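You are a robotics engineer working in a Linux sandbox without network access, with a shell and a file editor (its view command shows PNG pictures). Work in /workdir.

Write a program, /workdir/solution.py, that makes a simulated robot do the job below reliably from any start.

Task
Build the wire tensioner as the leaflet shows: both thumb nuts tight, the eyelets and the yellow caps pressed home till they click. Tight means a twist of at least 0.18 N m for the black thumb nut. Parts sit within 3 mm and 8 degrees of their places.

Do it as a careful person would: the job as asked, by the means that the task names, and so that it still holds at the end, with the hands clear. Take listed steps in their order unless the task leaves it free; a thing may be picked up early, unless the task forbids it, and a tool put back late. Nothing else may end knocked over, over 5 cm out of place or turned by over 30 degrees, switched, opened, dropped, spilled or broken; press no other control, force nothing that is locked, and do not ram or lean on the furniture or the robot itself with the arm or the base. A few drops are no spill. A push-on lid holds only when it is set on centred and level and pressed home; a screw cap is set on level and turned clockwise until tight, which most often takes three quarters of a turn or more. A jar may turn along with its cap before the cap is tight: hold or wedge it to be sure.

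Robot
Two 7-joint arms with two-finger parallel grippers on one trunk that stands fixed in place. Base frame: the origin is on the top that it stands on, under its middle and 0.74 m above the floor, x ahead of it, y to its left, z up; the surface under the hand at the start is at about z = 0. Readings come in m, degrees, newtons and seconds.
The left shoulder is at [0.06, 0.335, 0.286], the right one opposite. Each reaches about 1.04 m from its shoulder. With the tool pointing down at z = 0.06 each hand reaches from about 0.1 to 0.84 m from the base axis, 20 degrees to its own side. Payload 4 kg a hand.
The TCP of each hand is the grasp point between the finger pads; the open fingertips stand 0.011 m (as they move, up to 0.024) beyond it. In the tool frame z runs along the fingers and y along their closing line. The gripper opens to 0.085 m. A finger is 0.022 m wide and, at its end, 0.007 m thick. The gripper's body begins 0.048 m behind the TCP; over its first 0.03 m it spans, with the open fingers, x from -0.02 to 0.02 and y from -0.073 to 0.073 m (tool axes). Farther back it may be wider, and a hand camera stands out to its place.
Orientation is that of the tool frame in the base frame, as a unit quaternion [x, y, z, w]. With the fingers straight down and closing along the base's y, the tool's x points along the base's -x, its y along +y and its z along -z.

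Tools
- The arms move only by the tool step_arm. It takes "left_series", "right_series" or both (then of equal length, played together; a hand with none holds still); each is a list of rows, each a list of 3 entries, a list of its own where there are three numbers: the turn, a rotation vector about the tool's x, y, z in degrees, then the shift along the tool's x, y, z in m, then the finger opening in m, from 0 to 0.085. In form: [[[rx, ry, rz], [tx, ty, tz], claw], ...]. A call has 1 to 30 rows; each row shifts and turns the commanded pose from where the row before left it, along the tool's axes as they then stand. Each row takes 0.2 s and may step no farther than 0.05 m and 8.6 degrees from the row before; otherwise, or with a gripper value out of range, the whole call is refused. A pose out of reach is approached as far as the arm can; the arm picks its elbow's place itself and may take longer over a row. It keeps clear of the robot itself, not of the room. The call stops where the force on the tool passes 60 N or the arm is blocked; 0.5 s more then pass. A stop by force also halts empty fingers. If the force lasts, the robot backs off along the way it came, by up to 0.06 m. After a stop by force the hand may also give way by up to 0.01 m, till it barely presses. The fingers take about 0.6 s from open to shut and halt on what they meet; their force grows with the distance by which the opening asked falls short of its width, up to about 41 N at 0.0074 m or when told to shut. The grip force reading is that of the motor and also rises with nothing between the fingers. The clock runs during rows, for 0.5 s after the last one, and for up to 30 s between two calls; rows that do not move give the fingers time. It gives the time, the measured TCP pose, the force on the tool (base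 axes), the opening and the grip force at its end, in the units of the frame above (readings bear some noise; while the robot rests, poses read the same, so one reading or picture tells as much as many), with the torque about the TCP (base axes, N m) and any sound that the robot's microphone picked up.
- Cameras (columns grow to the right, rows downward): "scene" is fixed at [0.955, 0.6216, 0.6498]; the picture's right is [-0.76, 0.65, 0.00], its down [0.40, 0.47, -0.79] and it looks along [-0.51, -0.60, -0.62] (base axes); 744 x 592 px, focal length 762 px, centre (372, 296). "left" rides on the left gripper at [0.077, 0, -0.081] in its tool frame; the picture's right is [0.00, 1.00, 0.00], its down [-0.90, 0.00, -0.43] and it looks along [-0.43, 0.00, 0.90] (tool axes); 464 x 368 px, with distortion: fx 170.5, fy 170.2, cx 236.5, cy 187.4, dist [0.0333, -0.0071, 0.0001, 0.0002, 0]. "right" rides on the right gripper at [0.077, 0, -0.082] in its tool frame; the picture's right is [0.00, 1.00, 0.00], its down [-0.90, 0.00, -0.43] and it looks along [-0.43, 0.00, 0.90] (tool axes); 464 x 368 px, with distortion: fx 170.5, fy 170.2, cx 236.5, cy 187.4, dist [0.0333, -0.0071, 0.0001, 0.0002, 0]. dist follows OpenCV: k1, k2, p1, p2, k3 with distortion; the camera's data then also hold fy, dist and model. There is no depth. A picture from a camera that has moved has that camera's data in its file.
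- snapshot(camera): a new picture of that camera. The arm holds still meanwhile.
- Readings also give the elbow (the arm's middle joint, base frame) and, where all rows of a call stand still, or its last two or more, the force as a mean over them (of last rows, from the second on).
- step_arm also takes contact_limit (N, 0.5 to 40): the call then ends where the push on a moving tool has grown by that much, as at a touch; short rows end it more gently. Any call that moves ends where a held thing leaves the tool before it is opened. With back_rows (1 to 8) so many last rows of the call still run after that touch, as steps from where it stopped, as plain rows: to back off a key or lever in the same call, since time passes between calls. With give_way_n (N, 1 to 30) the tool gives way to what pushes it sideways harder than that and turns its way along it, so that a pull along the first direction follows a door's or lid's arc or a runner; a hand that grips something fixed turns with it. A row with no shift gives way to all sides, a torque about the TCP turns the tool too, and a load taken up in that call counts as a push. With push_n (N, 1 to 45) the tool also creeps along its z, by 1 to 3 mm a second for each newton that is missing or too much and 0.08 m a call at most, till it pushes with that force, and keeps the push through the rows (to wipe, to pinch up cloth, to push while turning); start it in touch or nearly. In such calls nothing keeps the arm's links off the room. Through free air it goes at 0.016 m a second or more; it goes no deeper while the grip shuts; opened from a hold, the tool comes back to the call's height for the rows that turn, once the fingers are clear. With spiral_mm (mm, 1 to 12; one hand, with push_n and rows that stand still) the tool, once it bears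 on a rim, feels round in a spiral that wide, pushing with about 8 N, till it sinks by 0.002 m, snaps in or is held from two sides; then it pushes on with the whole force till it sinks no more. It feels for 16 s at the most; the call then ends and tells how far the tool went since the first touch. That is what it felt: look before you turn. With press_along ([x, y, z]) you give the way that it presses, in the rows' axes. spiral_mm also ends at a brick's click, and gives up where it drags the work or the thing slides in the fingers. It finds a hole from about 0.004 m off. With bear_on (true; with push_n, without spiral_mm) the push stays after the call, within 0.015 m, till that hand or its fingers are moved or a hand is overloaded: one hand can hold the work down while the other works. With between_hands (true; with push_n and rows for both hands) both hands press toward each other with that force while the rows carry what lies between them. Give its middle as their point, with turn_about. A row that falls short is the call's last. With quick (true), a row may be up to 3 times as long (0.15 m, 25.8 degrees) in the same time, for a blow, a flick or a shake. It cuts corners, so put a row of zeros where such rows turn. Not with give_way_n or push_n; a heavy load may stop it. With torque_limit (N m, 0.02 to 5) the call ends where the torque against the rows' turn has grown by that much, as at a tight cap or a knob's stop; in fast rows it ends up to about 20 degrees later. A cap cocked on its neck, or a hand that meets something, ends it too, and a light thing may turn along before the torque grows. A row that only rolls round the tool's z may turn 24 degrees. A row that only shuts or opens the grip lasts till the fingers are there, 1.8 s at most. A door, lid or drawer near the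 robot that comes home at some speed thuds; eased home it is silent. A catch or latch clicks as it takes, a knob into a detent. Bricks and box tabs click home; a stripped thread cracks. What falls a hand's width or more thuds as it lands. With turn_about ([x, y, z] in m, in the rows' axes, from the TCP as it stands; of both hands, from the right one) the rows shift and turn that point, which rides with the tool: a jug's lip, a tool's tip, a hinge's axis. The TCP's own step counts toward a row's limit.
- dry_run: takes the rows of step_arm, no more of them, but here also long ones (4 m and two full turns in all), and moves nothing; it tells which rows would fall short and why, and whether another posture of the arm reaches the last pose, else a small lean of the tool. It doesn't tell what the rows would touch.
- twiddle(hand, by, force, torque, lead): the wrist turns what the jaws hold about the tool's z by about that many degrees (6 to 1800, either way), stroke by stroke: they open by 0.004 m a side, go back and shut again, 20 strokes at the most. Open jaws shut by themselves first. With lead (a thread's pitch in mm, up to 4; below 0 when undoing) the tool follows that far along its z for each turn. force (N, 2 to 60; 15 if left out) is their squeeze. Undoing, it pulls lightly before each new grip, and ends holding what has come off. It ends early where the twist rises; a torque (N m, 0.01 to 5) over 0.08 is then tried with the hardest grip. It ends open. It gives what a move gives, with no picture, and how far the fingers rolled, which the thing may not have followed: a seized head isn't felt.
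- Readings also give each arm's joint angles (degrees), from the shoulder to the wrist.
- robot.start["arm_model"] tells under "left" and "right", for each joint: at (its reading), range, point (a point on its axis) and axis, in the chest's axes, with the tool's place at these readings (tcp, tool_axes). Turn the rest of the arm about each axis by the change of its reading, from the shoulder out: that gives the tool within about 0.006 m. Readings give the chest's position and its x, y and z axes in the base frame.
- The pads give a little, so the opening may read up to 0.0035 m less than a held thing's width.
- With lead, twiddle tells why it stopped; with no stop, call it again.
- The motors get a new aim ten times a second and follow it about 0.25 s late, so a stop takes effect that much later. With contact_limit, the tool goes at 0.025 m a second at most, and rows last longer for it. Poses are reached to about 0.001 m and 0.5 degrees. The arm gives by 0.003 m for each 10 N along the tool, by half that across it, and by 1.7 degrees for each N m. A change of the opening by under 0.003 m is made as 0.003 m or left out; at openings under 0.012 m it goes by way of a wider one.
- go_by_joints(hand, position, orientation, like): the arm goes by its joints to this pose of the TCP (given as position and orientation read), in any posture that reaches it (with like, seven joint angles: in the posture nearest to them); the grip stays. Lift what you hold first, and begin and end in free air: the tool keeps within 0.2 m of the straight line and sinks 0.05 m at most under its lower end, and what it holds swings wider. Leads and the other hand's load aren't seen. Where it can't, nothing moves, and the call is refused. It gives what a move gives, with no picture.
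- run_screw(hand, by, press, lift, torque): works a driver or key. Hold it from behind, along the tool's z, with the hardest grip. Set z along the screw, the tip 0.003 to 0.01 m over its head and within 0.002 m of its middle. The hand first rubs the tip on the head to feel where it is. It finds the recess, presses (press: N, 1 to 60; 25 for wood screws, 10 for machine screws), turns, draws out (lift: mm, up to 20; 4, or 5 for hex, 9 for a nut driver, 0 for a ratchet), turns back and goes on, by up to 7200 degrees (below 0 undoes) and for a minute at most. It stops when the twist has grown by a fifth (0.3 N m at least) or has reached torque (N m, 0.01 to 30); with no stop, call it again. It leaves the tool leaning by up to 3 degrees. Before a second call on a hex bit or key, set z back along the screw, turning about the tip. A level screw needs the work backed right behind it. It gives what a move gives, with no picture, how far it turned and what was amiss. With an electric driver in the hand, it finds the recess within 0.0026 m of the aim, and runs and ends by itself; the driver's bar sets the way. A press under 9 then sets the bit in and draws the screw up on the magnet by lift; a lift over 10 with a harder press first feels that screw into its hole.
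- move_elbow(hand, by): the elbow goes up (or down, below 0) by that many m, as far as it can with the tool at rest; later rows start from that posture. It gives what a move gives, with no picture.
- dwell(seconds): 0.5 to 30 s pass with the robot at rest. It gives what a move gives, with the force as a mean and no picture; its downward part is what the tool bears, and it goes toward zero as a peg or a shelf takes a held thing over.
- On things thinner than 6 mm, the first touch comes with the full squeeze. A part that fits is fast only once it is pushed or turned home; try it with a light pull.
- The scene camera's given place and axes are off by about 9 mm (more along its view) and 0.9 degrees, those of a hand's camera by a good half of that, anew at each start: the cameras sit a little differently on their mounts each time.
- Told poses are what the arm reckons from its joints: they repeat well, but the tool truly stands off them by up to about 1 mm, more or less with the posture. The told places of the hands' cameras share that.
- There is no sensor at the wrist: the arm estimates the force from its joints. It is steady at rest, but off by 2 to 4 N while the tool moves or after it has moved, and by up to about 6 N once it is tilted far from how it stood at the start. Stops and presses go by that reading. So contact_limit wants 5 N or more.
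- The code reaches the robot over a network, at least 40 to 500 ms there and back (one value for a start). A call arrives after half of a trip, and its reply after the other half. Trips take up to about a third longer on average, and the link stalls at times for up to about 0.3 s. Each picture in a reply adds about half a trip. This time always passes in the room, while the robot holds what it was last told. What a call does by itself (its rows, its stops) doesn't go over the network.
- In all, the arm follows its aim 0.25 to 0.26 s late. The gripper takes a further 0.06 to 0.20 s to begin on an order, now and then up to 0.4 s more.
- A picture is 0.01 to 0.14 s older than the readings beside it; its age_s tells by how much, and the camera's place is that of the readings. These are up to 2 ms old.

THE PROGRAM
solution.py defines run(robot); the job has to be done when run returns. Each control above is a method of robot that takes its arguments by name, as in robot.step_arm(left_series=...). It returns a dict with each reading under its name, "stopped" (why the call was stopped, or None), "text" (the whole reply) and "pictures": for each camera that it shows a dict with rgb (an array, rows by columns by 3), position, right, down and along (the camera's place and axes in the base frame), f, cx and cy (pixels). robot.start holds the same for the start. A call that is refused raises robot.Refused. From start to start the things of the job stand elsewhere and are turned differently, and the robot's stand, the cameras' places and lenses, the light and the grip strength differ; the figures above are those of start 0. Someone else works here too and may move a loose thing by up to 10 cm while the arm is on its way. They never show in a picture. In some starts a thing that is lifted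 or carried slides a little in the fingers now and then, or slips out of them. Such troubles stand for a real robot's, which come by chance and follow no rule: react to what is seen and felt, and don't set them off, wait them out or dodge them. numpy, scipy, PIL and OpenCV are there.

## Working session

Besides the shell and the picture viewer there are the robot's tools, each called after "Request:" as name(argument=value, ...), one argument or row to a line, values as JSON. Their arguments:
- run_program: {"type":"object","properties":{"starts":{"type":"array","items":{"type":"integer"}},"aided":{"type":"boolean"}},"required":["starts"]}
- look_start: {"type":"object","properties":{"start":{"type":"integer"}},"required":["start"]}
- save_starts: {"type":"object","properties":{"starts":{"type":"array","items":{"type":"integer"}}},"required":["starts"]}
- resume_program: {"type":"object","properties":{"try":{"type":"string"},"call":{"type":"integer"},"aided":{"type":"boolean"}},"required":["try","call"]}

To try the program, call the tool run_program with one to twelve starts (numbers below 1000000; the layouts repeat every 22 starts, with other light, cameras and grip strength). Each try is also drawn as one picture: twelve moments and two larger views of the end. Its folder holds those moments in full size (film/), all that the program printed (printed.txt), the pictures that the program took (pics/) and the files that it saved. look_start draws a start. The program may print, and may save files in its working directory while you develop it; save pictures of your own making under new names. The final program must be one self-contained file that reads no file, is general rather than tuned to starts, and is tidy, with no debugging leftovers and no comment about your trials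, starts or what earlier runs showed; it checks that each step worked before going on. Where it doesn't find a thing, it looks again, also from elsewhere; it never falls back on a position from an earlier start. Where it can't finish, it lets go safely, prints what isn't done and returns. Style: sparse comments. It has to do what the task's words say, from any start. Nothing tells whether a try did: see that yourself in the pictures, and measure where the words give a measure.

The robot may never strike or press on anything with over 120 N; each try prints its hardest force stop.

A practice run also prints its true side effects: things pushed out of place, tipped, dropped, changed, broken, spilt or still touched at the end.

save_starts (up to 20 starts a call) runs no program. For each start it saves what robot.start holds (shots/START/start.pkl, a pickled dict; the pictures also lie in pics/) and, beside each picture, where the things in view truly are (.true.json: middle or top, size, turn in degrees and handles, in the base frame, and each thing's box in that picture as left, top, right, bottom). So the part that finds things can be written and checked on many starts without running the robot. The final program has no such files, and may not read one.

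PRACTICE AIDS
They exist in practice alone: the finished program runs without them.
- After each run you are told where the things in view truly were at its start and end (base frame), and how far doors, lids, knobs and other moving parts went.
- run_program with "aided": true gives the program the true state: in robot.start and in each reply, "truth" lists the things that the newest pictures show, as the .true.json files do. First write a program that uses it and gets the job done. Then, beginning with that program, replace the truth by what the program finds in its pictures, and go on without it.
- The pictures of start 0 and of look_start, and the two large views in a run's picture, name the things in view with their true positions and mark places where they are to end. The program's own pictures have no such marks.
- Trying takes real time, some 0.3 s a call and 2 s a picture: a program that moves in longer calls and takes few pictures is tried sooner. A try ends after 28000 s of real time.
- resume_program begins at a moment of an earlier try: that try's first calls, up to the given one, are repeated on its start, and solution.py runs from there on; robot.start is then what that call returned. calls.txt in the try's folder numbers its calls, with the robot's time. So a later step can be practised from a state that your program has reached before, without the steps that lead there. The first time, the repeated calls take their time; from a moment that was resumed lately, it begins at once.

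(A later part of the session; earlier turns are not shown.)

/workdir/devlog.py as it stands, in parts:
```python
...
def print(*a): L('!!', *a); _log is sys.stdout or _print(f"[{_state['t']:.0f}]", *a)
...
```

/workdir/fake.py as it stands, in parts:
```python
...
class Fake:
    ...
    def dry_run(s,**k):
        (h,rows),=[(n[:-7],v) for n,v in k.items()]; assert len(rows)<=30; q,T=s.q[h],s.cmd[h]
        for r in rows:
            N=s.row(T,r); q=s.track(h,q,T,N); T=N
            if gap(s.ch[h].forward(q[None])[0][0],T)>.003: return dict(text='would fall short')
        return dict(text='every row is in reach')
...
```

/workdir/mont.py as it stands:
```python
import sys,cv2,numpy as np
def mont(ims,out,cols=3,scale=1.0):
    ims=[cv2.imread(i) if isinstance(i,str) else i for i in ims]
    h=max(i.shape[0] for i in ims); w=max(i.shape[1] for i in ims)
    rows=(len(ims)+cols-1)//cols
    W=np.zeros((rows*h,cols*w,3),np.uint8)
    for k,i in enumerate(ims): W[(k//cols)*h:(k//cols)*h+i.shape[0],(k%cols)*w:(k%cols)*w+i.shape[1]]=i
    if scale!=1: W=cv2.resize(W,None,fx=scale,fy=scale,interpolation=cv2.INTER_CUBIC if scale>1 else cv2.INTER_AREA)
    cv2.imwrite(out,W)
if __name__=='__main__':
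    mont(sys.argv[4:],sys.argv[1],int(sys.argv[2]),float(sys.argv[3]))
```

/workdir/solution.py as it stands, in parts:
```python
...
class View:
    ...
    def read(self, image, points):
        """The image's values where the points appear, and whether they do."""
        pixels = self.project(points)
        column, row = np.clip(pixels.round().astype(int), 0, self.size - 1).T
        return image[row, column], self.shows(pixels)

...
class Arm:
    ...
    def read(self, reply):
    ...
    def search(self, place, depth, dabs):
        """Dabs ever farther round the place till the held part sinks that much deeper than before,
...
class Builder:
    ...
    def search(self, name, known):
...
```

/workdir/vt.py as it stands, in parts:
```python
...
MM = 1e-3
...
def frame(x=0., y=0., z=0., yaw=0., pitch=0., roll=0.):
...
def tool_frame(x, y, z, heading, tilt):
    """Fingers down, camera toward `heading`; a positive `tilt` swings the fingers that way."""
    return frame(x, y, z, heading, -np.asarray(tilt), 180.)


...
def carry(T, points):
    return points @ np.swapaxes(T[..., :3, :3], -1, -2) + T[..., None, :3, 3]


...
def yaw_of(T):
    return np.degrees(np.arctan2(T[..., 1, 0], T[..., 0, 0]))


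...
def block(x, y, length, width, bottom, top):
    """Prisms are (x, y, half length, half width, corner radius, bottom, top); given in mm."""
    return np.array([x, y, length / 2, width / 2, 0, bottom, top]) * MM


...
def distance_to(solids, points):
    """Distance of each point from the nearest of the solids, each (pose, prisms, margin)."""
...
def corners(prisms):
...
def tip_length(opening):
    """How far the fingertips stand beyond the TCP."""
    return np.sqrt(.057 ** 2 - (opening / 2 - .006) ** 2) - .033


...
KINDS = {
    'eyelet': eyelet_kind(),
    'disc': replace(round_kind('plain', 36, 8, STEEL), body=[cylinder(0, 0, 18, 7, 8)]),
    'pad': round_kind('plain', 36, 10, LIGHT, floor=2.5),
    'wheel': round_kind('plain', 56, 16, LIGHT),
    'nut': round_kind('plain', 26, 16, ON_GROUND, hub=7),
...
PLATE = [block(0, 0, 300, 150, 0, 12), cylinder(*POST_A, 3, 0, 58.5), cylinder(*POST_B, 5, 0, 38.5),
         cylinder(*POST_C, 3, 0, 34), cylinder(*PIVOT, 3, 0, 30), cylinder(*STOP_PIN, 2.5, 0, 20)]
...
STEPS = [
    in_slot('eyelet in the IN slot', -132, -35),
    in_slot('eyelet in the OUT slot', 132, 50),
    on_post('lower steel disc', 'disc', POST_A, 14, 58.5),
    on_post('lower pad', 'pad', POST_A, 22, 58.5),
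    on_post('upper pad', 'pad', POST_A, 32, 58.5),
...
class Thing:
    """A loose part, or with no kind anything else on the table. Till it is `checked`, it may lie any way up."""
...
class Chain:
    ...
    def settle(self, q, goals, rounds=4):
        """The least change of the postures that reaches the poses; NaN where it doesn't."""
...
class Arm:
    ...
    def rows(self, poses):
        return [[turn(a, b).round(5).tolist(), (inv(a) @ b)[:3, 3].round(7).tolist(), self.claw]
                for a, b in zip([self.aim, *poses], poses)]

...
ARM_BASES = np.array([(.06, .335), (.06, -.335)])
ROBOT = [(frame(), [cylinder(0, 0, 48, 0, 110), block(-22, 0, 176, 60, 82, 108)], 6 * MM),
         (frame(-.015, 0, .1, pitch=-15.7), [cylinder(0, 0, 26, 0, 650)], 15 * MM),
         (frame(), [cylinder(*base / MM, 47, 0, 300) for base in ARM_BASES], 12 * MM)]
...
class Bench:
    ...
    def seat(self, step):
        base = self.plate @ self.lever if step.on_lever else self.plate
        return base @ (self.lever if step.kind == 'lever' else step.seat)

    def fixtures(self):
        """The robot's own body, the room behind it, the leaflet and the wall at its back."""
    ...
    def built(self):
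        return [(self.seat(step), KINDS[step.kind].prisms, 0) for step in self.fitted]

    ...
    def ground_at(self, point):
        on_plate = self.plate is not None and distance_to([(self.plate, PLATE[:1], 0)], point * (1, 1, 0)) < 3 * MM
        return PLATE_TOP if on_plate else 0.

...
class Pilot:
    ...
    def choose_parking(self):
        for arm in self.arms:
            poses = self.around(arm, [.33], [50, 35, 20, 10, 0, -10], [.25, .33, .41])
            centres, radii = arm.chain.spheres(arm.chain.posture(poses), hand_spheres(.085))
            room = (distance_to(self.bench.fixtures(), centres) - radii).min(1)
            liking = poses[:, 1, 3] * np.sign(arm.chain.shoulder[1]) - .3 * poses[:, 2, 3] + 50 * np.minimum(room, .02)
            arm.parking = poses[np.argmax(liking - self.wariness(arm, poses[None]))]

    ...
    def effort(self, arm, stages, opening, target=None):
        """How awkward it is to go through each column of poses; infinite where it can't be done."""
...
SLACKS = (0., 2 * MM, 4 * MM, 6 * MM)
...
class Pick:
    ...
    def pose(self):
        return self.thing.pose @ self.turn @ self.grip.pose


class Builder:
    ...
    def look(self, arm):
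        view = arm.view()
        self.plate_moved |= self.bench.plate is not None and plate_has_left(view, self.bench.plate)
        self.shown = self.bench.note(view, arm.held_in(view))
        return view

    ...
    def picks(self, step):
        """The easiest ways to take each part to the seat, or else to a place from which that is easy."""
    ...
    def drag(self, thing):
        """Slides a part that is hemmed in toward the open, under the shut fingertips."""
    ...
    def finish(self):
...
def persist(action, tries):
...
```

View /workdir/m.png

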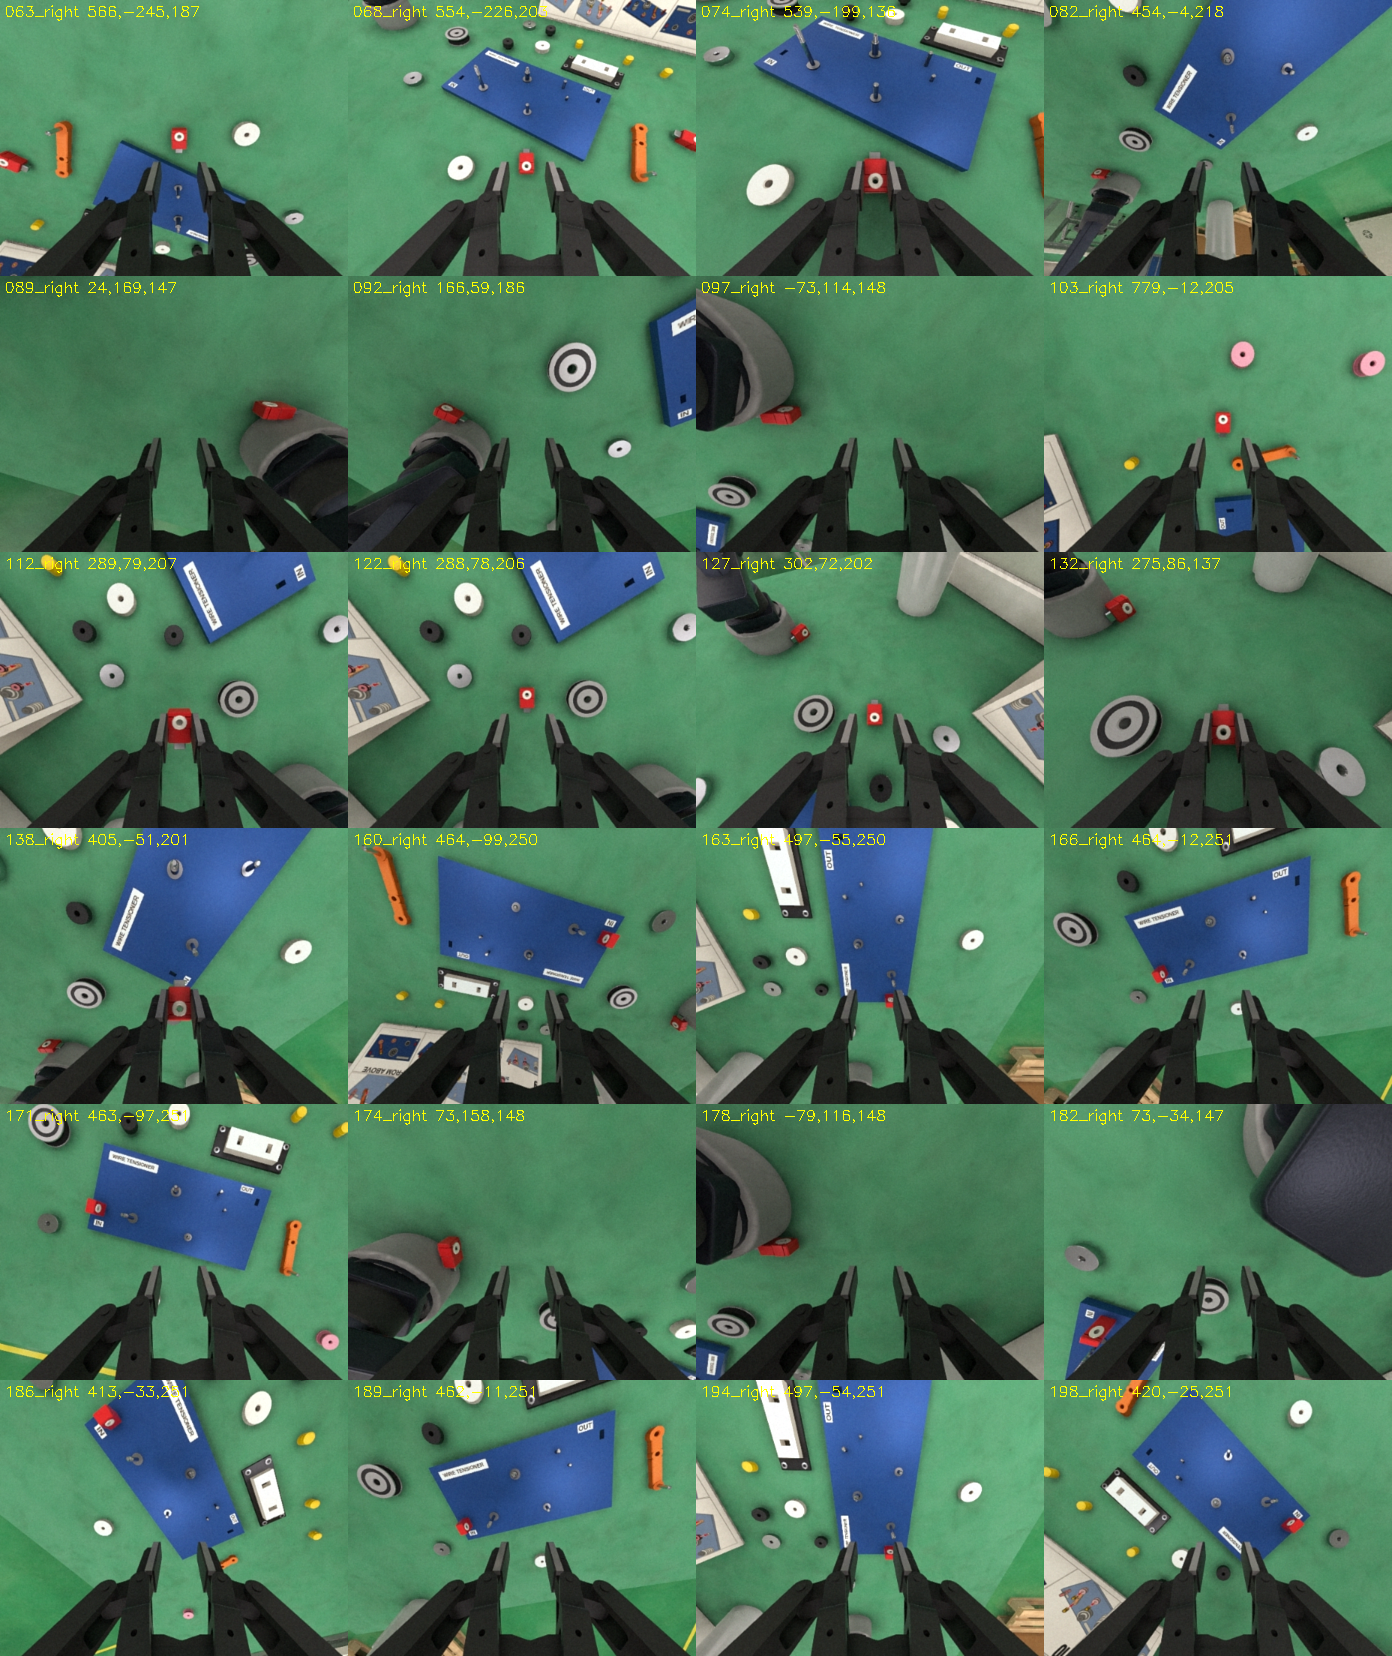

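```bash
cd /workdir && cat x6.py; echo ------; cat x3.py; echo -----; wc -l fake.py; cat fake.py
```

```text
# ---- experiment: drag one part of each kind
def run(robot):
    b = Builder(robot)
    persist(b.get_bearings, 3)
    for name in ('eyelet', 'cap', 'disc', 'pad', 'wheel', 'nut', 'lever', 'pulley'):
        parts = b.bench.of_kind(name)
        if not parts: continue
        t = parts[0]
        def near(p): return [(x['name'][-14:], x['centre'], x['tilt']) for x in _state['truth'] or () if norm(p - x['centre']) < .05]
        try:
            b.drag(t)
            new = b.bench.things[-1]
            arm = min(b.arms, key=lambda a: gap(a.pose, new.pose))
            b.look(arm)
            print('dragged', name, P(t.pose), '->', P(new.pose), near(new.middle))
        except Retry as e:
            print('failed', name, e)
    b.finish()
------

# ---- experiment: let parts fall on the way
_rng = None; _drops = Counter()
_play = Arm.play
def _dropping(arm, poses, **options):
    global _rng
    _rng = _rng or np.random.default_rng(int(abs(arm.chain.zero).sum() * 1e4))
    where = [s.name for s in traceback.extract_stack()[-12:]]
    if arm.load and 'fly' in where and 'look_down' in where and len(poses) > 3:
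        kind = arm.load.kind
        if _drops[kind] < (2 if kind == 'cap' else 1) and _rng.random() < {'cap': .5, 'lever': .6, 'wheel': .6, 'disc': .2, 'pad': .3}.get(kind, .4):
            _drops[kind] += 1
            k = int(_rng.integers(2, min(len(poses), 29)))
            rows = arm.rows(poses[:k + 1])
            for row in rows[max(k - 2, 0):]: row[2] = min(arm.load.opening + .02, .085)
            arm.call('step_arm', **{arm.side + '_series': rows})
            print('* dropped the', kind, TP(arm.pose))
            return _play(arm, [arm.pose] * 3)
    return _play(arm, poses, **options)
Arm.play = _dropping
-----
210 fake.py
"""A rough local stand-in for the robot, to shake out the logic."""
import pickle,sys,time,json,importlib
import numpy as np, cv2
from numpy.linalg import inv,norm
from scipy.spatial.transform import Rotation
import vt
from vt import frame,carry,raised,nudge,block,cylinder,MM,KINDS,STEPS,Chain,View,distance_to,gap,turn
from tr import truth
COL={'eyelet':(215,35,35),'disc':(165,168,170),'pad':(245,245,240),'wheel':(190,190,190),'nut':(48,48,50),'lever':(240,130,40),'pulley':(245,160,190),'cap':(245,210,40)}
import os
DROP=float(os.environ.get('DROP',0))
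class Obj:
    drops=0
    def __init__(s,kind,pose): s.kind,s.pose,s.step,s.home,s.turned=kind,pose,None,False,0
    def parts(s):
        K=KINDS[s.kind]; out=[(p,COL[s.kind]) for p in K.prisms]
        if s.kind=='eyelet': out+=[(cylinder(-10,0,7,0,13),(240,240,240))]; out[1]=(out[1][0],(170,170,170))
        if s.kind=='lever': out+=[(cylinder(-41.5,0,3.5,-.05,10.05),(60,35,15)),(cylinder(-11.5,0,3.2,-.05,8.05),(60,35,15))]; out[3]=(out[3][0],(150,150,150))
        if K.is_round: out+=[(cylinder(0,0,3.3,-.05,K.height*1e3+(.05 if s.kind!='cap' else -5)),(60,60,60) if s.kind!='nut' else (15,15,15))]
        return out
def cast(o,d,p):
    x,y,a,b,r,z0,z1=p; o=o-(x,y,0)
    with np.errstate(all='ignore'):
        t0,t1=(z0-o[2])/d[...,2],(z1-o[2])/d[...,2]; lo,hi=np.minimum(t0,t1),np.maximum(t0,t1); top=lo.copy()
        if r:
            A=d[...,0]**2+d[...,1]**2; B=o[0]*d[...,0]+o[1]*d[...,1]; D=np.sqrt(B*B-A*(o[0]**2+o[1]**2-r*r))
            lo=np.maximum(lo,(-B-D)/A); hi=np.minimum(hi,(-B+D)/A)
        else:
            for k,h in((0,a),(1,b)):
                t0,t1=(-h-o[k])/d[...,k],(h-o[k])/d[...,k]; lo=np.maximum(lo,np.minimum(t0,t1)); hi=np.minimum(hi,np.maximum(t0,t1))
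        return np.where((lo<hi)&(lo>0),lo,np.inf),lo==top
class Fake:
    class Refused(Exception): pass
    def __init__(s,n,trouble=0,seed=0):
        s.rng=np.random.default_rng(n+1000*seed); s.trouble=trouble; s.start=st=pickle.load(open(f'shots/{n}/start.pkl','rb')); s.t=0; s.calls=0; s.pics=0; s.bad=[]; s.text=[]
        T=truth(n); s.objs=[]; s.off={p:s.rng.normal(0,.0007,2) for p in STEPS}
        s.leaflet=vt.find_leaflet([View(p) for p in st['pictures'].values()])
        for t in T:
            k=t['name'].split()[-1].replace('arm','lever'); P=frame(*t['centre'][:2],.0055*(k=='eyelet' and t['centre'][2]>.01),t['yaw'])
            if k=='plate': s.plate=P
            elif k!='leaflet': s.objs.append(Obj(k,P))
        for k in KINDS:
            while sum(o.kind==k for o in s.objs)<sum(p.kind==k for p in STEPS): s.objs.append(Obj(k,s.freeplace(s.plate[:3,3],.3)))
        s.ch={h:Chain(st['arm_model'][h],frame(*st['chest position'])) for h in('left','right')}
        s.q={h:np.radians(st[h+'_joint angles']) for h in s.ch}; s.cmd={h:s.tool(h) for h in s.ch}; s.open={h:.085 for h in s.ch}; s.held={h:None for h in s.ch}; s.f={h:0. for h in s.ch}
        s.cam={h:inv(s.tool(h))@View(st['pictures'][h]).told for h in s.ch}; s.err={h:np.r_[s.rng.normal(0,.002,3),s.rng.normal(0,.004,3)] for h in s.ch}; s.rays={}
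    def freeplace(s,c,r,skip=None):
        b=vt.Bench(); b.leaflet=s.leaflet
        while True:
            p=c*(1,1,0)+np.r_[s.rng.uniform(-r,r,2),0]
            if distance_to([(o.pose,KINDS[o.kind].prisms,0) for o in s.objs if o is not skip]+[(s.plate,vt.PLATE,0)]+b.fixtures(),p)>.055 and p[0]>.05: return frame(*p,s.rng.uniform(0,360))
            r*=1.01
    def clear(s,o,P):
        c=carry(P,vt.corners(KINDS[o.kind].prisms)); on=distance_to([(s.plate,vt.PLATE[:1],0)],c*(1,1,0)+(0,0,.006))<0
        return (c[:,2]-.012*on).min()
    def settle(s,o):
        K=KINDS[o.kind]; up=o.pose[2,:3]; mid=frame(z=K.height/2)
        ups=[np.array([0,0,1.]),np.array([0,0,-1.])]+([up*(1,1,0)/(norm(up[:2])+1e-9)] if K.is_round else [np.array([0,1.,0]),np.array([0,-1.,0])])
        u=max(ups,key=lambda u:u@up-.2*(u[2]==0)-2*(o.kind=='lever' and u[2]<0)); R=frame(); R[:3,:3]=Rotation.align_vectors([up],[u])[0].as_matrix()
        P=o.pose@mid@R@frame(roll=180*(K.reversible and u[2]<0))@inv(mid); u=abs(u) if K.reversible else u; o.pose=raised(P,-s.clear(o,P)); u[2]<1 and print('   * lies',round(np.degrees(np.arccos(o.pose[2,2].clip(-1,1)))))
    def tumble(s,o):
        P=s.freeplace(o.pose[:3,3],.05,o)
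        if s.rng.random()<.3 and o.kind not in('lever','wheel'): P=s.plate@frame(*[(-.1,.02),(-.03,-.04),(.1,-.04),(-.05,.05)][s.rng.integers(4)]); print('   * on the plate')
        P[:3,:3]=Rotation.random(None,s.rng).as_matrix(); o.pose=P; s.settle(o); os.environ.get('LOG') and print('   * at',(carry(o.pose,np.array([[0,0,.006]]))[0]*1e3).round())
    def tool(s,h): return s.ch[h].forward(s.q[h][None])[0][0]
    def reply(s,stopped=None,**k):
        s.calls+=1; r=dict(stopped=stopped,text='\n'.join(s.text),time=s.t,pictures={}); s.text=[]
        for h in s.ch:
            T=s.tool(h); r.update({h+'_position':T[:3,3].round(4).tolist(),h+'_orientation':Rotation.from_matrix(T[:3,:3]).as_quat().round(3).tolist(),h+'_joint angles':np.degrees(s.q[h]).round(1).tolist(),h+'_ft_force':[0,0,s.f[h]],h+'_opening':s.open[h],h+'_grasp_force':0})
        r.update(k); return r
    def scenery(s):
        L=s.leaflet; face=L@frame(pitch=-55)
        out=[(s.plate,p,(25,60,150) if i==0 else (150,150,150)) for i,p in enumerate(vt.PLATE)]+[(s.plate,p+(0,0,0,0,0,-1e-4,5e-5),(235,235,235)) for p in vt.LABELS]
        out+=[(face,block(161.5,0,323,420,-2,0),(235,235,230))]+[(face,block(x,y,30,60,-1,.1),(90,130,210)) for x in(45,135,225) for y in(-155,-52,52,155)]
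        b=vt.Bench(); b.leaflet=L
        out+=[(P,p,(170,170,170)) for P,ps,_ in vt.ROBOT+b.fixtures()[-1:] for p in ps]
        out+=[(o.pose,p,c) for o in s.objs for p,c in o.parts()]
        for h in s.ch:
            T=s.tool(h); w=s.open[h]*500; e=vt.tip_length(s.open[h])*1e3
            out+=[(T,block(0,y*(w+3.5),22,7,e-38,e),(40,40,40)) for y in(-1,1)]+[(T,block(0,y*(w+12),24,14,-80,e-8),(40,40,40)) for y in(-1,1)]+[(T,block(0,0,40,130,-130,-48),(40,40,40)),(T,cylinder(0,0,46,-330,-130),(220,220,220))]
            out+=[(P,ps[0]*(1,1,1,1,.8,1,1),(220,220,220)) for P,ps,_ in s.ch[h].solids(s.q[h])[1:]]
        return out
    def snapshot(s,camera):
        s.pics+=1; s.t+=.4; p=dict(s.start['pictures'][camera]); v=View(p); H,W=v.image.shape[:2]; S=2 if camera!='scene' else 1
        if camera!='scene':
            told=s.tool(camera)@s.cam[camera]; p.update(position=told[:3,3],right=told[:3,0],down=told[:3,1],along=told[:3,2]); v.pose=told@nudge(s.err[camera])
        if camera not in s.rays:
            u,w=np.meshgrid((np.arange(W*S)+.5)/S-.5,(np.arange(H*S)+.5)/S-.5); K=np.array([[v.focal[0],0,v.centre[0]],[0,v.focal[1],v.centre[1]],[0,0,1]])
            f=cv2.undistortPoints(np.stack([u,w],-1).reshape(-1,1,2),K,v.lens).reshape(H*S,W*S,2); s.rays[camera]=np.dstack([f,np.ones((H*S,W*S))]).astype(np.float32)
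        R=s.rays[camera]; dz=R@v.pose[2,:3].astype(np.float32)
        depth=np.where(dz<-1e-3,-v.pose[2,3]/np.minimum(dz,-1e-3),1e3).astype(np.float32); im=np.empty((H*S,W*S,3),np.float32); im[:]=(60,145,100)
        for P,pr,c in s.scenery():
            x,y,a,b,r,z0,z1=pr; n=2 if max(a,b,z1-z0)<.04 else 7
            pts=carry(P,np.c_[tuple(vt.grid(np.linspace(x-a-r,x+a+r,n),np.linspace(y-b-r,y+b+r,n),np.linspace(z0,z1,n)))]); px=v.project(pts); ok=px[:,0]>-9e3
            if not ok.any(): continue
            lo,hi=((px.min(0)-4)*S).astype(int).clip(0),((px.max(0)+4)*S).astype(int).clip(0)
            if not ok.all():
                if not v.shows(px,-60).any(): continue
                lo,hi=(0,0),(W*S,H*S)
            sl=np.s_[lo[1]:hi[1],lo[0]:hi[0]]; M=(inv(P)@v.pose).astype(np.float32)
            if not depth[sl].size: continue
            t,top=cast(M[:3,3].astype(float),R[sl]@M[:3,:3].T,pr); hit=t<depth[sl]; depth[sl][hit]=t[hit]; im[sl][hit]=np.where(top[hit,None],1,.8)*c
        im=cv2.GaussianBlur(cv2.resize(im,(W,H),interpolation=cv2.INTER_AREA),(0,0),.5)+s.rng.normal(0,2,(H,W,3)); p['rgb']=im.clip(0,255).astype(np.uint8); s.last=p['rgb']
        return s.reply(pictures={camera:p})
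    def seat(s,st): return s.plate@(vt.LEVER_SEAT@st.seat if st.on_lever else st.seat)
    def support(s,o,P):
        """lowest allowed shift down for the held part, and the step it is on"""
        if KINDS[o.kind].is_round and KINDS[o.kind].reversible and P[2,2]<0: P=P@frame(z=KINDS[o.kind].height,roll=180)
        if o.step: return (P[2,3]-s.seat(o.step)[2,3]-(0 if o.home else o.step.rest)),o.step,0
        for st in STEPS:
            S=s.seat(st)
            if o.kind=='eyelet' and S[:3,2]@P[:3,2]<0: S=S@KINDS['eyelet'].turns[1]
            if st.kind==o.kind and not any(b.step is st for b in s.objs) and norm(S[:2,3]-P[:2,3])<.01 and abs(S[2,2]-(abs(P[2,2]) if KINDS[o.kind].reversible else P[2,2]))<.03+.07*(o.kind=='eyelet'):
                e=norm(S[:2,3]-P[:2,3]+s.off[st]); h=P[2,3]-S[2,3]
                return (h-(st.entry-.00125 if o.kind=='pad' else st.rest),st,e) if e<.0012 or o.pose[2,3]-S[2,3]<st.entry-.0011 else (h-st.entry,None,e)
        return s.clear(o,P),None,0
    def track(s,h,q,a,b):
        for T in vt.line(a,b,.02):
            for _ in range(3):
                C,pts,ax=s.ch[h].forward(q[None]); e=np.r_[T[:3,3]-C[0,:3,3],Rotation.from_matrix(T[:3,:3]@C[0,:3,:3].T).as_rotvec()]; J=np.c_[np.cross(ax[0],C[0,:3,3]-pts[0]),ax[0]]
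                q=np.clip(q+(J@np.linalg.solve(J.T@J+1e-5*np.eye(6),e)).clip(-.3,.3),*s.ch[h].limits)
        return q
    def row(s,T,r): return T@nudge(np.r_[r[1],np.radians(r[0])])
    def dry_run(s,**k):
        (h,rows),=[(n[:-7],v) for n,v in k.items()]; assert len(rows)<=30; q,T=s.q[h],s.cmd[h]
        for r in rows:
            N=s.row(T,r); q=s.track(h,q,T,N); T=N
            if gap(s.ch[h].forward(q[None])[0][0],T)>.003: return dict(text='would fall short')
        return dict(text='every row is in reach')
    def check(s,h):
        b=vt.Bench(); b.leaflet=s.leaflet; o='left' if h=='right' else 'right'; c,r=s.ch[h].spheres(s.q[h][None],vt.hand_spheres(s.open[h])); T=s.tool(h)
        groups={'fix':b.fixtures(),'arm':s.ch[o].solids(s.q[o]),'plate':[(s.plate,vt.PLATE,0)],'thing':[(x.pose,KINDS[x.kind].prisms,0) for x in s.objs if not(s.held[h] and s.held[h][0] is x) and gap(x.pose,T)<.2 and not (x.step and s.open[h]<.002)]}
        for n,g in groups.items():
            d=(distance_to([(P,p,0) for P,p,_ in g],c)-r).min()
            if d<-.002: s.bad.append((round(s.t),h,n,round(float(d)*1e3)))
    def claw(s,h,w):
        T=s.tool(h)
        if s.held[h]:
            o=s.held[h][0]
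            if w>s.open[h]:
                s.held[h]=None; s.open[h]=w; d,st,e=s.support(o,o.pose)
                if st and d<.003: o.step=st; o.pose=raised(s.seat(st),0 if o.home or not st.rest else st.rest)
                else:
                    if d>.003 or e: s.bad.append((round(s.t),'dropped',o.kind,round(d*1e3)))
                    s.settle(o)
            return
        if w<s.open[h]-.002:
            e=vt.tip_length(.02); x,z,y=np.meshgrid(np.linspace(-.011,.011,9),np.linspace(e-.03,e,21),np.linspace(-s.open[h]/2,s.open[h]/2,171),indexing='ij'); pts=np.stack([x,y,z],-1)
            for o in s.objs:
                if gap(o.pose,T)<.09 and (not o.step or o.kind=='nut' and gap(o.pose,T)<.04):
                    ins=distance_to([(inv(T)@o.pose,KINDS[o.kind].prisms,0)],pts)<0
                    if ins.any():
                        a,b=y[ins].min(),y[ins].max(); G=inv(T)@o.pose; G[1,3]-=(a+b)/2; s.held[h]=[o,G]; s.open[h]=.025 if o.kind=='pad' else b-a; o.pose=T@G; return
        s.open[h]=w
    def step_arm(s,contact_limit=None,push_n=None,spiral_mm=None,press_along=None,**k):
        (h,rows),=[(n[:-7],v) for n,v in k.items()]; stopped=None
        if not 1<=len(rows)<=30 or any(norm(r[0])>8.6 or norm(r[1])>.05 or not 0<=r[2]<=.085 for r in rows): raise Exception('bad rows '+str(rows))
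        if s.trouble and len(rows)>6 and not s.held[h] and not contact_limit and s.rng.random()<.03*s.trouble:
            o=s.rng.choice([o for o in s.objs if not o.step]+[None])
            if o: o.pose=s.freeplace(o.pose[:3,3],.08,o); print('   * moved',o.kind)
        if spiral_mm:
            s.t+=10; d,st,e=s.support(s.held[h][0],s.held[h][0].pose); print('   * spiral',round(e*1e3,1))
            if e<.004: N=s.cmd[h].copy(); N[:3,3]+=s.miss*(1,1,0)-(0,0,.002); rows=[[[0,0,0],(inv(s.cmd[h])@N)[:3,3],rows[0][2]]]
        for r in rows:
            s.t+=.2; s.claw(h,r[2]); N=s.cmd[h]=s.row(s.cmd[h],r); s.f[h]=0.; o=s.held[h] and s.held[h][0]; d=1
            if o: d,st,e=s.support(o,N@s.held[h][1])
            elif s.open[h]<.002:
                for x in s.objs:
                    tip=carry(N,np.array([[0,0,.0237]]))[0]; top=x.pose[2,3]+(.02 if x.kind=='eyelet' else .014)
                    if x.step and x.kind in('cap','eyelet') and norm(tip[:2]-x.pose[:2,3])<.012: o,st,d=x,x.step,tip[2]-top
            if d<0:
                s.f[h]=-d/.0003
                if st and o.kind in('cap','eyelet') and not o.home and s.f[h]>25 and not contact_limit and (not s.held[h] or s.rng.random()>.2*s.trouble):
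                    o.home,o.step=True,st; s.text.append('heard: snap'); d+=st.rest; o.pose=s.seat(st); s.f[h]=-d/.0003
                N=raised(N,-d)
                if contact_limit or s.f[h]>60: stopped='touch'; s.cmd[h]=N; s.f[h]=0.
            s.q[h]=s.track(h,s.q[h],s.tool(h),N); T=s.tool(h)
            if gap(T,N)>.003: s.text.append('out of reach'); s.cmd[h]=T; s.bad.append((round(s.t),h,'short')); break
            if s.held[h]:
                o=s.held[h][0]; o.pose=T@s.held[h][1]
                if s.trouble and len(rows)>6 and not contact_limit:
                    x=s.rng.random()
                    if x<.004*s.trouble: s.held[h][1]=frame(.002,0,.001)@s.held[h][1]; print('   * slid',o.kind)
                    elif x<.008*s.trouble+DROP*(o.drops<1) and not o.step and T[2,3]>.09: o.drops+=1; s.tumble(o); s.held[h]=None; s.open[h]=0.; stopped='the held thing left the tool'
            s.check(h)
            if stopped: break
        s.t+=.7; return s.reply(stopped)
    def move_elbow(s,hand,by):
        s.t+=2; ch=s.ch[hand]; T=s.tool(hand); q=s.q[hand]
        while abs(q[2])>.4:
            n=ch.settle((q-np.eye(7)[2]*.05*np.sign(q[2]))[None],T)[0]
            if not (abs(n)<ch.limits[1]).all() or abs(n[2])>abs(q[2])-1e-3: break
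            q=n
        s.q[hand]=q; return s.reply()
    def go_by_joints(s,hand,position,orientation,like):
        s.t+=8; s.q[hand]=np.radians(like); s.cmd[hand]=s.tool(hand); print('   * go_by_joints'); return s.reply()
    def twiddle(s,hand,by,lead,torque=1):
        s.held[hand]=None
        T=s.tool(hand); o=min((o for o in s.objs if o.kind=='nut'),key=lambda o:gap(o.pose,T)); n=min(by,2160-o.turned); o.turned+=n; s.t+=12+n/15
        if norm(o.pose[:2,3]-T[:2,3])>.002: s.bad.append('twiddle off')
        o.pose=raised(o.pose,-n/360e3); o.home=o.turned>=2160; s.cmd[hand]=raised(T,-n/360e3); s.q[hand]=s.track(hand,s.q[hand],T,s.cmd[hand]); s.open[hand]=.0385
        return s.reply('the twist at the wrist rose to the torque asked for' if n<by else None,**{'fingers rolled':n})
if __name__=='__main__':
    import os
    trouble=float(os.environ.get('TROUBLE',0))
    if os.environ.get('LOG'): exec(open('devlog.py').read().replace("open('log.txt','w',buffering=1)","sys.stdout"),vt.__dict__)
    for n in map(int,sys.argv[1:]):
        t0=time.time(); F=Fake(n,trouble); print('== start',n,flush=True)
        vt.run(F)
        print('   RESULT',n,'ok' if all(o.step and (o.home or not o.step.rest) for o in F.objs) else 'FAILED','t',round(F.t),'calls',F.calls,'pics',F.pics,'cpu',round(time.time()-t0),[min((b for b in F.bad if b[1:3]==k),key=lambda b:b[-1]) for k in {b[1:3] for b in F.bad}],flush=True)
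```

```bash
cd /workdir && cat > endcrop.py <<'E'
import cv2,glob,sys,numpy as np
ims=[]
for r in sys.argv[1:]:
    f=sorted(glob.glob(f'/workdir/runs/{r}/film/*.png'))[-1]; im=cv2.imread(f)
    b,g,rr=[im[...,i].astype(int) for i in range(3)]
    m=((b>g*1.3)&(b>rr*1.8)).astype(np.uint8); m=cv2.morphologyEx(m,cv2.MORPH_OPEN,np.ones((5,5)))
    n,l,st,c=cv2.connectedComponentsWithStats(cv2.dilate(m,np.ones((9,9)))); k=1+st[1:,4].argmax(); x,y,w,h=st[k,:4]
    s=max(w,h)//2+22; cx,cy=x+w//2,y+h//2-8
    crop=cv2.getRectSubPix(im,(2*int(s),2*int(s)),(float(cx),float(cy))); crop=cv2.resize(crop,(480,480),interpolation=cv2.INTER_CUBIC)
    cv2.putText(crop,r,(4,18),0,.6,(0,255,255),2); ims.append(crop)
while len(ims)%3: ims.append(ims[0]*0)
cv2.imwrite('/workdir/m.png',np.vstack([np.hstack(ims[i:i+3]) for i in range(0,len(ims),3)]))
E
python endcrop.py 041_start189 041_start194 041_start197
```

```text
(no output)
```

View /workdir/m.png

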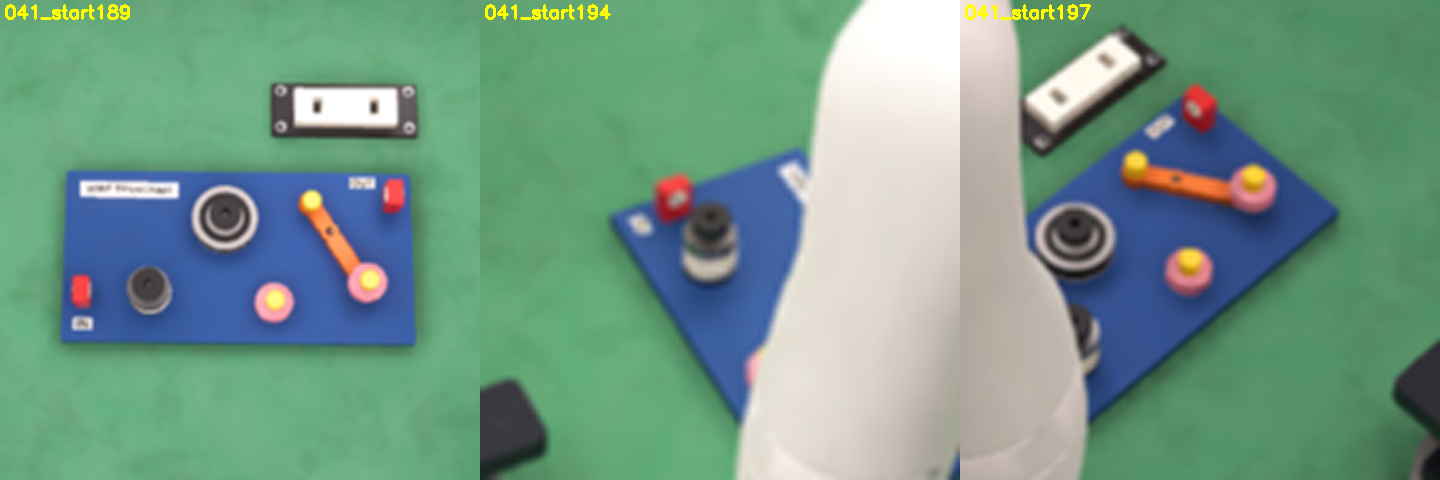

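```bash
cd /workdir && python mont.py m.png 4 1.0 $(ls runs/041_start194/pics/*.png | tail -4) $(ls runs/041_start197/pics/*.png | tail -4)
```

```text
(no output)
```

View /workdir/m.png

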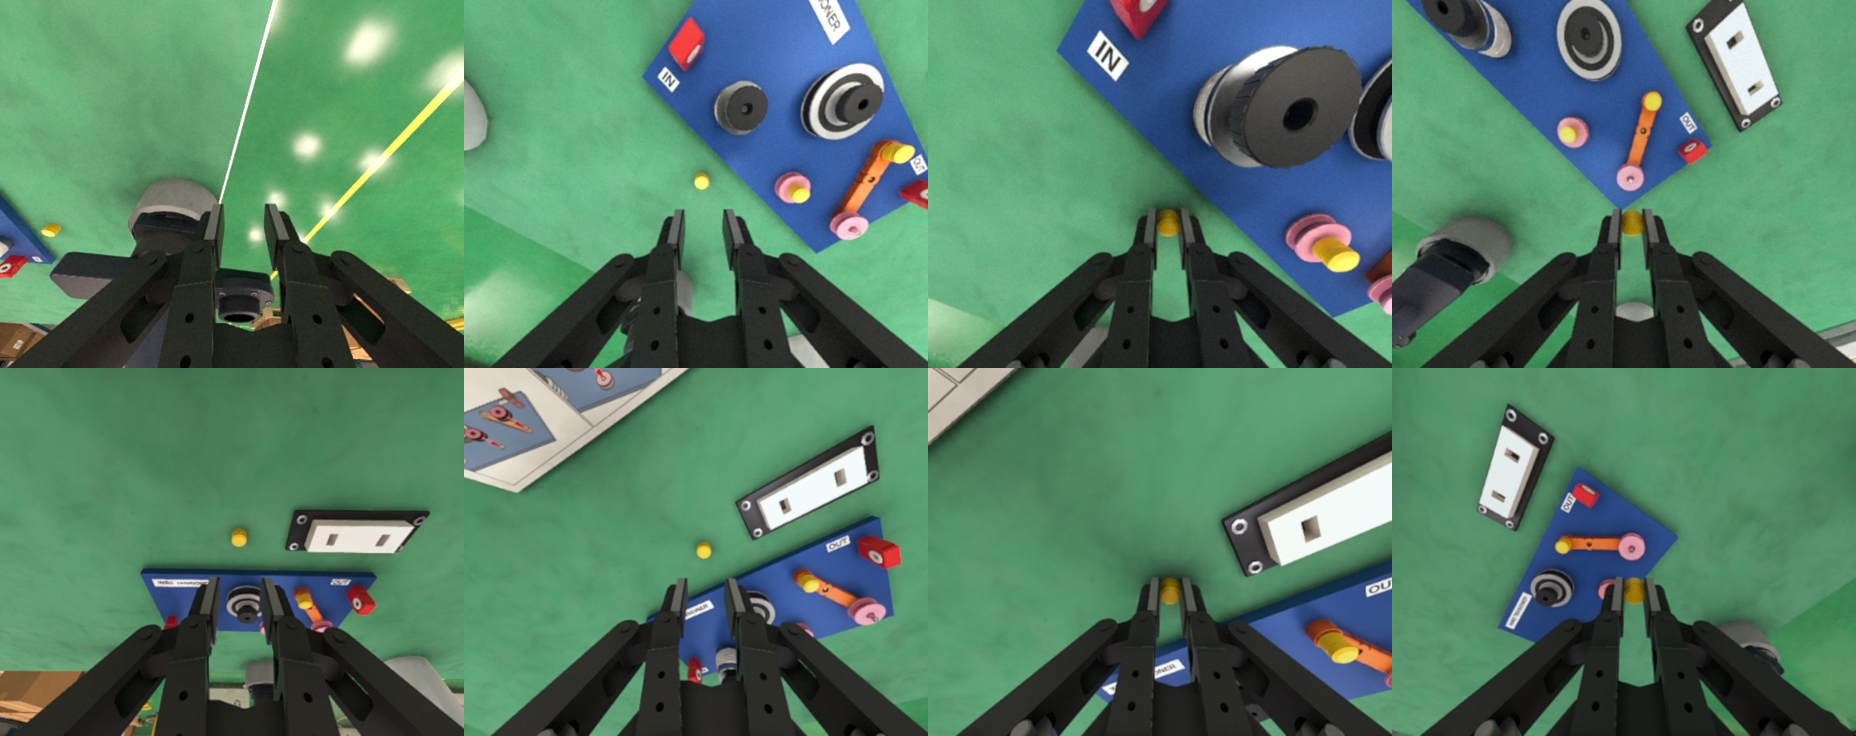

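```bash
cd /workdir && cp solution.py solution_ok041.py && cp -r src src_041 && python - <<'E'
import glob,re
for f in sorted(glob.glob('runs/0[234]*/log.txt')):
    L=open(f).read().split('\n')
    if any('* dropped' in l for l in L): continue
    for i,l in enumerate(L):
        m=re.search(r'!! the (\w+) slipped',l)
        if m:
            k=m.group(1)
            pos=[re.search(r'\(([-\d.]+),([-\d.]+),([-\d.]+)',x) for x in L[max(i-3,0):i] if 'step_arm' in x]
            nxt=[x for x in L[i:i+90] if re.search(r'examined %s -> %s'%(k,k),x)]
            p=pos[-1].groups() if pos and pos[-1] else None
            q=re.search(r'\(([-\d.]+),([-\d.]+),([-\d.]+).*tilt (\d+)',nxt[0]).groups() if nxt else None
            d=((float(p[0])-float(q[0]))**2+(float(p[1])-float(q[1]))**2)**.5 if p and q else -1
            print(f[5:17],k,p,q,round(d))
E
```

```text
023_start3/l disc ('256.6', '255.0', '96.2') None -1
023_start3/l disc ('249.8', '256.1', '97.3') None -1
028_start57/ disc ('316.4', '22.2', '132.4') None -1
039_start140 eyelet ('415.2', '41.7', '104.2') ('413.5', '49.6', '2.9', '13') 8
039_start140 lever ('357.6', '-105.5', '53.3') ('373.3', '-94.0', '0.0', '0') 19
039_start148 nut ('532.3', '-19.4', '104.7') ('585.3', '-81.5', '16.6', '180') 82
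039_start152 eyelet ('460.7', '18.2', '102.0') ('533.9', '-24.7', '17.1', '29') 85
039_start152 eyelet ('517.9', '-153.5', '103.0') ('569.4', '-178.7', '0.0', '0') 57
039_start152 lever ('399.3', '99.3', '104.9') ('406.0', '98.9', '7.6', '91') 7
040_start155 eyelet ('249.9', '211.0', '88.6') ('197.4', '290.4', '19.4', '89') 95
040_start155 disc ('435.1', '175.6', '96.9') ('434.3', '169.3', '0.0', '0') 6
040_start155 nut ('290.4', '245.3', '132.0') ('304.4', '267.0', '0.0', '0') 26
040_start158 eyelet ('456.4', '-91.1', '104.7') ('492.9', '-185.4', '0.0', '0') 101
040_start158 disc ('259.0', '77.0', '147.4') ('228.8', '136.2', '12.0', '0') 66
040_start158 disc ('416.8', '362.5', '96.8') ('416.7', '364.8', '0.0', '0') 2
040_start170 disc ('435.8', '-12.7', '98.7') ('440.2', '-35.0', '0.0', '0') 23
040_start170 cap ('449.7', '89.7', '119.6') ('621.8', '29.0', '8.2', '90') 182
```

```bash
cd /workdir && cat > t_hem.py <<'E'
"""How often is a fallen part beyond both a pick and a drag?"""
import sys, pickle, numpy as np, time
from numpy.linalg import inv, norm
from scipy.spatial.transform import Rotation
import vt, fake
from vt import *
class Stop(Exception): pass
def case(n, seed, far):
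    rng = np.random.default_rng(1000 * n + seed)
    F = FS[n]; b = Builder(F); B = b.bench; B.plate, B.leaflet = F.plate, F.leaflet; b.pilot.choose_parking()
    k = rng.integers(len(STEPS)); step = STEPS[k]; B.fitted = STEPS[:k]
    objs = list(F.objs); rng.shuffle(objs)
    for s in STEPS[:k + 1]:
        o = next(o for o in objs if o.kind == s.kind); objs.remove(o)
    B.things = [Thing(x.kind, KINDS[x.kind].colour, x.pose * np.array([[1]*4, [1]*4, [1, 1, 1, 0], [1]*4]), KINDS[x.kind].prisms, .25, .5, .9, checked=False) for x in objs]
    B.things.append(Thing(None, 'plain', F.plate @ frame(.1, .128), [block(0, 0, 105, 42, 0, 22)], .25, 1))
    K = KINDS[step.kind]; a = rng.uniform(0, 2 * np.pi); d = np.array([np.cos(a), np.sin(a), 0])
    p0 = (o.pose[:3, 3] + rng.uniform() * (B.seat(step)[:3, 3] - o.pose[:3, 3])) * (1, 1, 0)
    x = fake.Obj(step.kind, frame(5, 5, .1)); x.pose[:3, :3] = Rotation.random(None, rng).as_matrix()
    import io, contextlib
    with contextlib.redirect_stdout(io.StringIO()): F.settle(x)
    x.pose[:2, 3] = 0
    pts = carry(x.pose, corners(K.prisms)); 
    groups = {'thing': [t.solid for t in B.things[:-1]], 'jig': [B.things[-1].solid], 'plate': [(F.plate, PLATE[:1], 0)], 'posts': [(F.plate, PLATE[1:], 0)] + B.built(),
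              'mast': [(P, p, 0) for P, p, _ in ROBOT[:2]], 'base': [(ROBOT[2][0], ROBOT[2][1], 0)], 'leaflet': [(P, p, 0) for P, p, _ in B.fixtures()[4:6]], 'wall': [(P, p, 0) for P, p, _ in B.fixtures()[6:]]}
    on = B.ground_at(p0)
    if on: p0[2] = on + 1e-4
    else: p0[2] = 1e-4
    def hit(p): 
        for g, s in groups.items():
            if s and distance_to(s, np.vstack([pts, pts.mean(0)]) + p).min() < 0: return g
    if hit(p0): return None
    dist, p, why = rng.exponential(far), p0, 'free'
    for s in np.arange(0, dist, .002):
        q = p + d * .002
        if q[2] > .005 and distance_to([groups['plate'][0]], (pts + q) * (1, 1, 0) + (0, 0, .005)).min() > 0: q[2] = 1e-4
        h = hit(q)
        if h and not (h == 'thing' and rng.random() < 0): why = h; break
        p = q
    if not (-.1 < p[0] < .95 and abs(p[1]) < .5): return None
    P = frame(*p) @ x.pose; askew = bool(P[2, 2] < .98)
    t = Thing(step.kind, K.colour, P if askew else frame(*P[:2, 3], P[2, 3], 0 if K.is_round else yaw_of(P)), K.prisms, .1, .5, 1., checked=True, askew=askew); B.things.append(t)
    res = None
    for B.slack in SLACKS:
        if list(b.picks(step)): res = 'pick'; break
    if not res:
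        B.slack = 0
        def travel(arm, *a): raise Stop
        b.pilot.travel = travel; t0 = time.time()
        try: b.drag(t)
        except Stop: res = 'drag'
        except Retry: res = 'NONE'
    return n, seed, step.kind, why, askew, res, (p * 1e3).round().astype(int).tolist()
FS = {}
if __name__ == '__main__':
    for n in map(int, sys.argv[3:]):
        FS[n] = fake.Fake(n)
        for seed in range(int(sys.argv[1])):
            r = case(n, seed, float(sys.argv[2]))
            if r: print(*r, flush=True)
E
(time (python t_hem.py 40 .2 0 1 2 3 4 5 6 7 8 9 10 > h0.txt 2>&1 & python t_hem.py 40 .2 11 12 13 14 15 16 17 18 19 20 21 > h1.txt 2>&1; wait)) 2>&1 | grep real; cat h0.txt h1.txt | awk '{print $4,$6}' | sort | uniq -c; grep NONE h0.txt h1.txt | head -50
```

```text
real	3m40.957s
      9 base NONE
      6 base pick
      1 free NONE
      8 free drag
    333 free pick
      2 jig drag
     16 jig pick
     17 leaflet pick
      4 mast NONE
      1 mast pick
      7 plate drag
     76 plate pick
      7 posts drag
     83 posts pick
      2 thing drag
     44 thing pick
      1 wall NONE
h0.txt:1 8 disc base True NONE [41, 282, 0]
h0.txt:2 8 pulley base False NONE [119, -359, 0]
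h0.txt:6 34 pulley free False NONE [61, 25, 0]
h0.txt:7 1 cap base True NONE [90, -279, 0]
h1.txt:14 22 nut base True NONE [116, -371, 0]
h1.txt:15 4 nut mast False NONE [62, -5, 12]
h1.txt:15 18 pulley base True NONE [88, -279, 0]
h1.txt:15 30 disc wall False NONE [599, 430, 0]
h1.txt:16 3 pulley mast True NONE [67, 9, 0]
h1.txt:16 21 nut base False NONE [79, -277, 0]
h1.txt:18 33 pulley mast False NONE [61, 20, 0]
h1.txt:19 1 disc mast False NONE [46, -48, 0]
h1.txt:19 3 disc base False NONE [76, 271, 0]
h1.txt:19 20 eyelet base False NONE [128, 322, 0]
h1.txt:21 6 disc base True NONE [107, 349, 0]
```

```bash
cd /workdir && cat > x7.py <<'E'

# ---- experiment: how near the robot's own feet may the fingertips come
def run(robot):
    b = Builder(robot)
    persist(b.get_bearings, 3)
    for arm, centre, bearing in ((b.arms[1], ARM_BASES[0], -40), (b.arms[0], ARM_BASES[1], 40), (b.arms[1], (0, 0), 50), (b.arms[1], (0, 0), -60), (b.arms[0], (0, 0), 0), (b.arms[0], ARM_BASES[0], -60)):
        for tilt, roll, dh in ((-40, 0, 0), (0, 35, 90), (0, -35, 90), (0, 35, -90), (0, -35, -90)):
            out = frame(*centre, 0, bearing)
            def at(r, z): return out @ tool_frame(r, 0, z, dh, tilt) @ frame(roll=roll) @ frame(z=-tip_length(0))
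            if (at(.1, .02)[:3, 2] @ out[:3, 0]) > 0: continue
            arm.claw = 0
            goal = at(.085, .06)
            if np.isinf(b.pilot.effort(arm, goal[None, None], 0.)[0]): print(arm.side, centre, bearing, tilt, roll, dh, 'no posture'); continue
            try: b.pilot.travel(arm, goal)
            except Retry as e: print(arm.side, centre, bearing, tilt, roll, dh, e); continue
            poses = [at(.085, .012)] + [at(r * MM, .012) for r in range(84, 44, -2)]
            print(arm.side, centre, bearing, tilt, roll, dh, robot.dry_run(**{arm.side + '_series': arm.rows(poses)})['text'][:330])
            b.look(arm)
    b.finish()
E
cat vt.py devlog.py x7.py > solution.py
```

```text
(no output)
```

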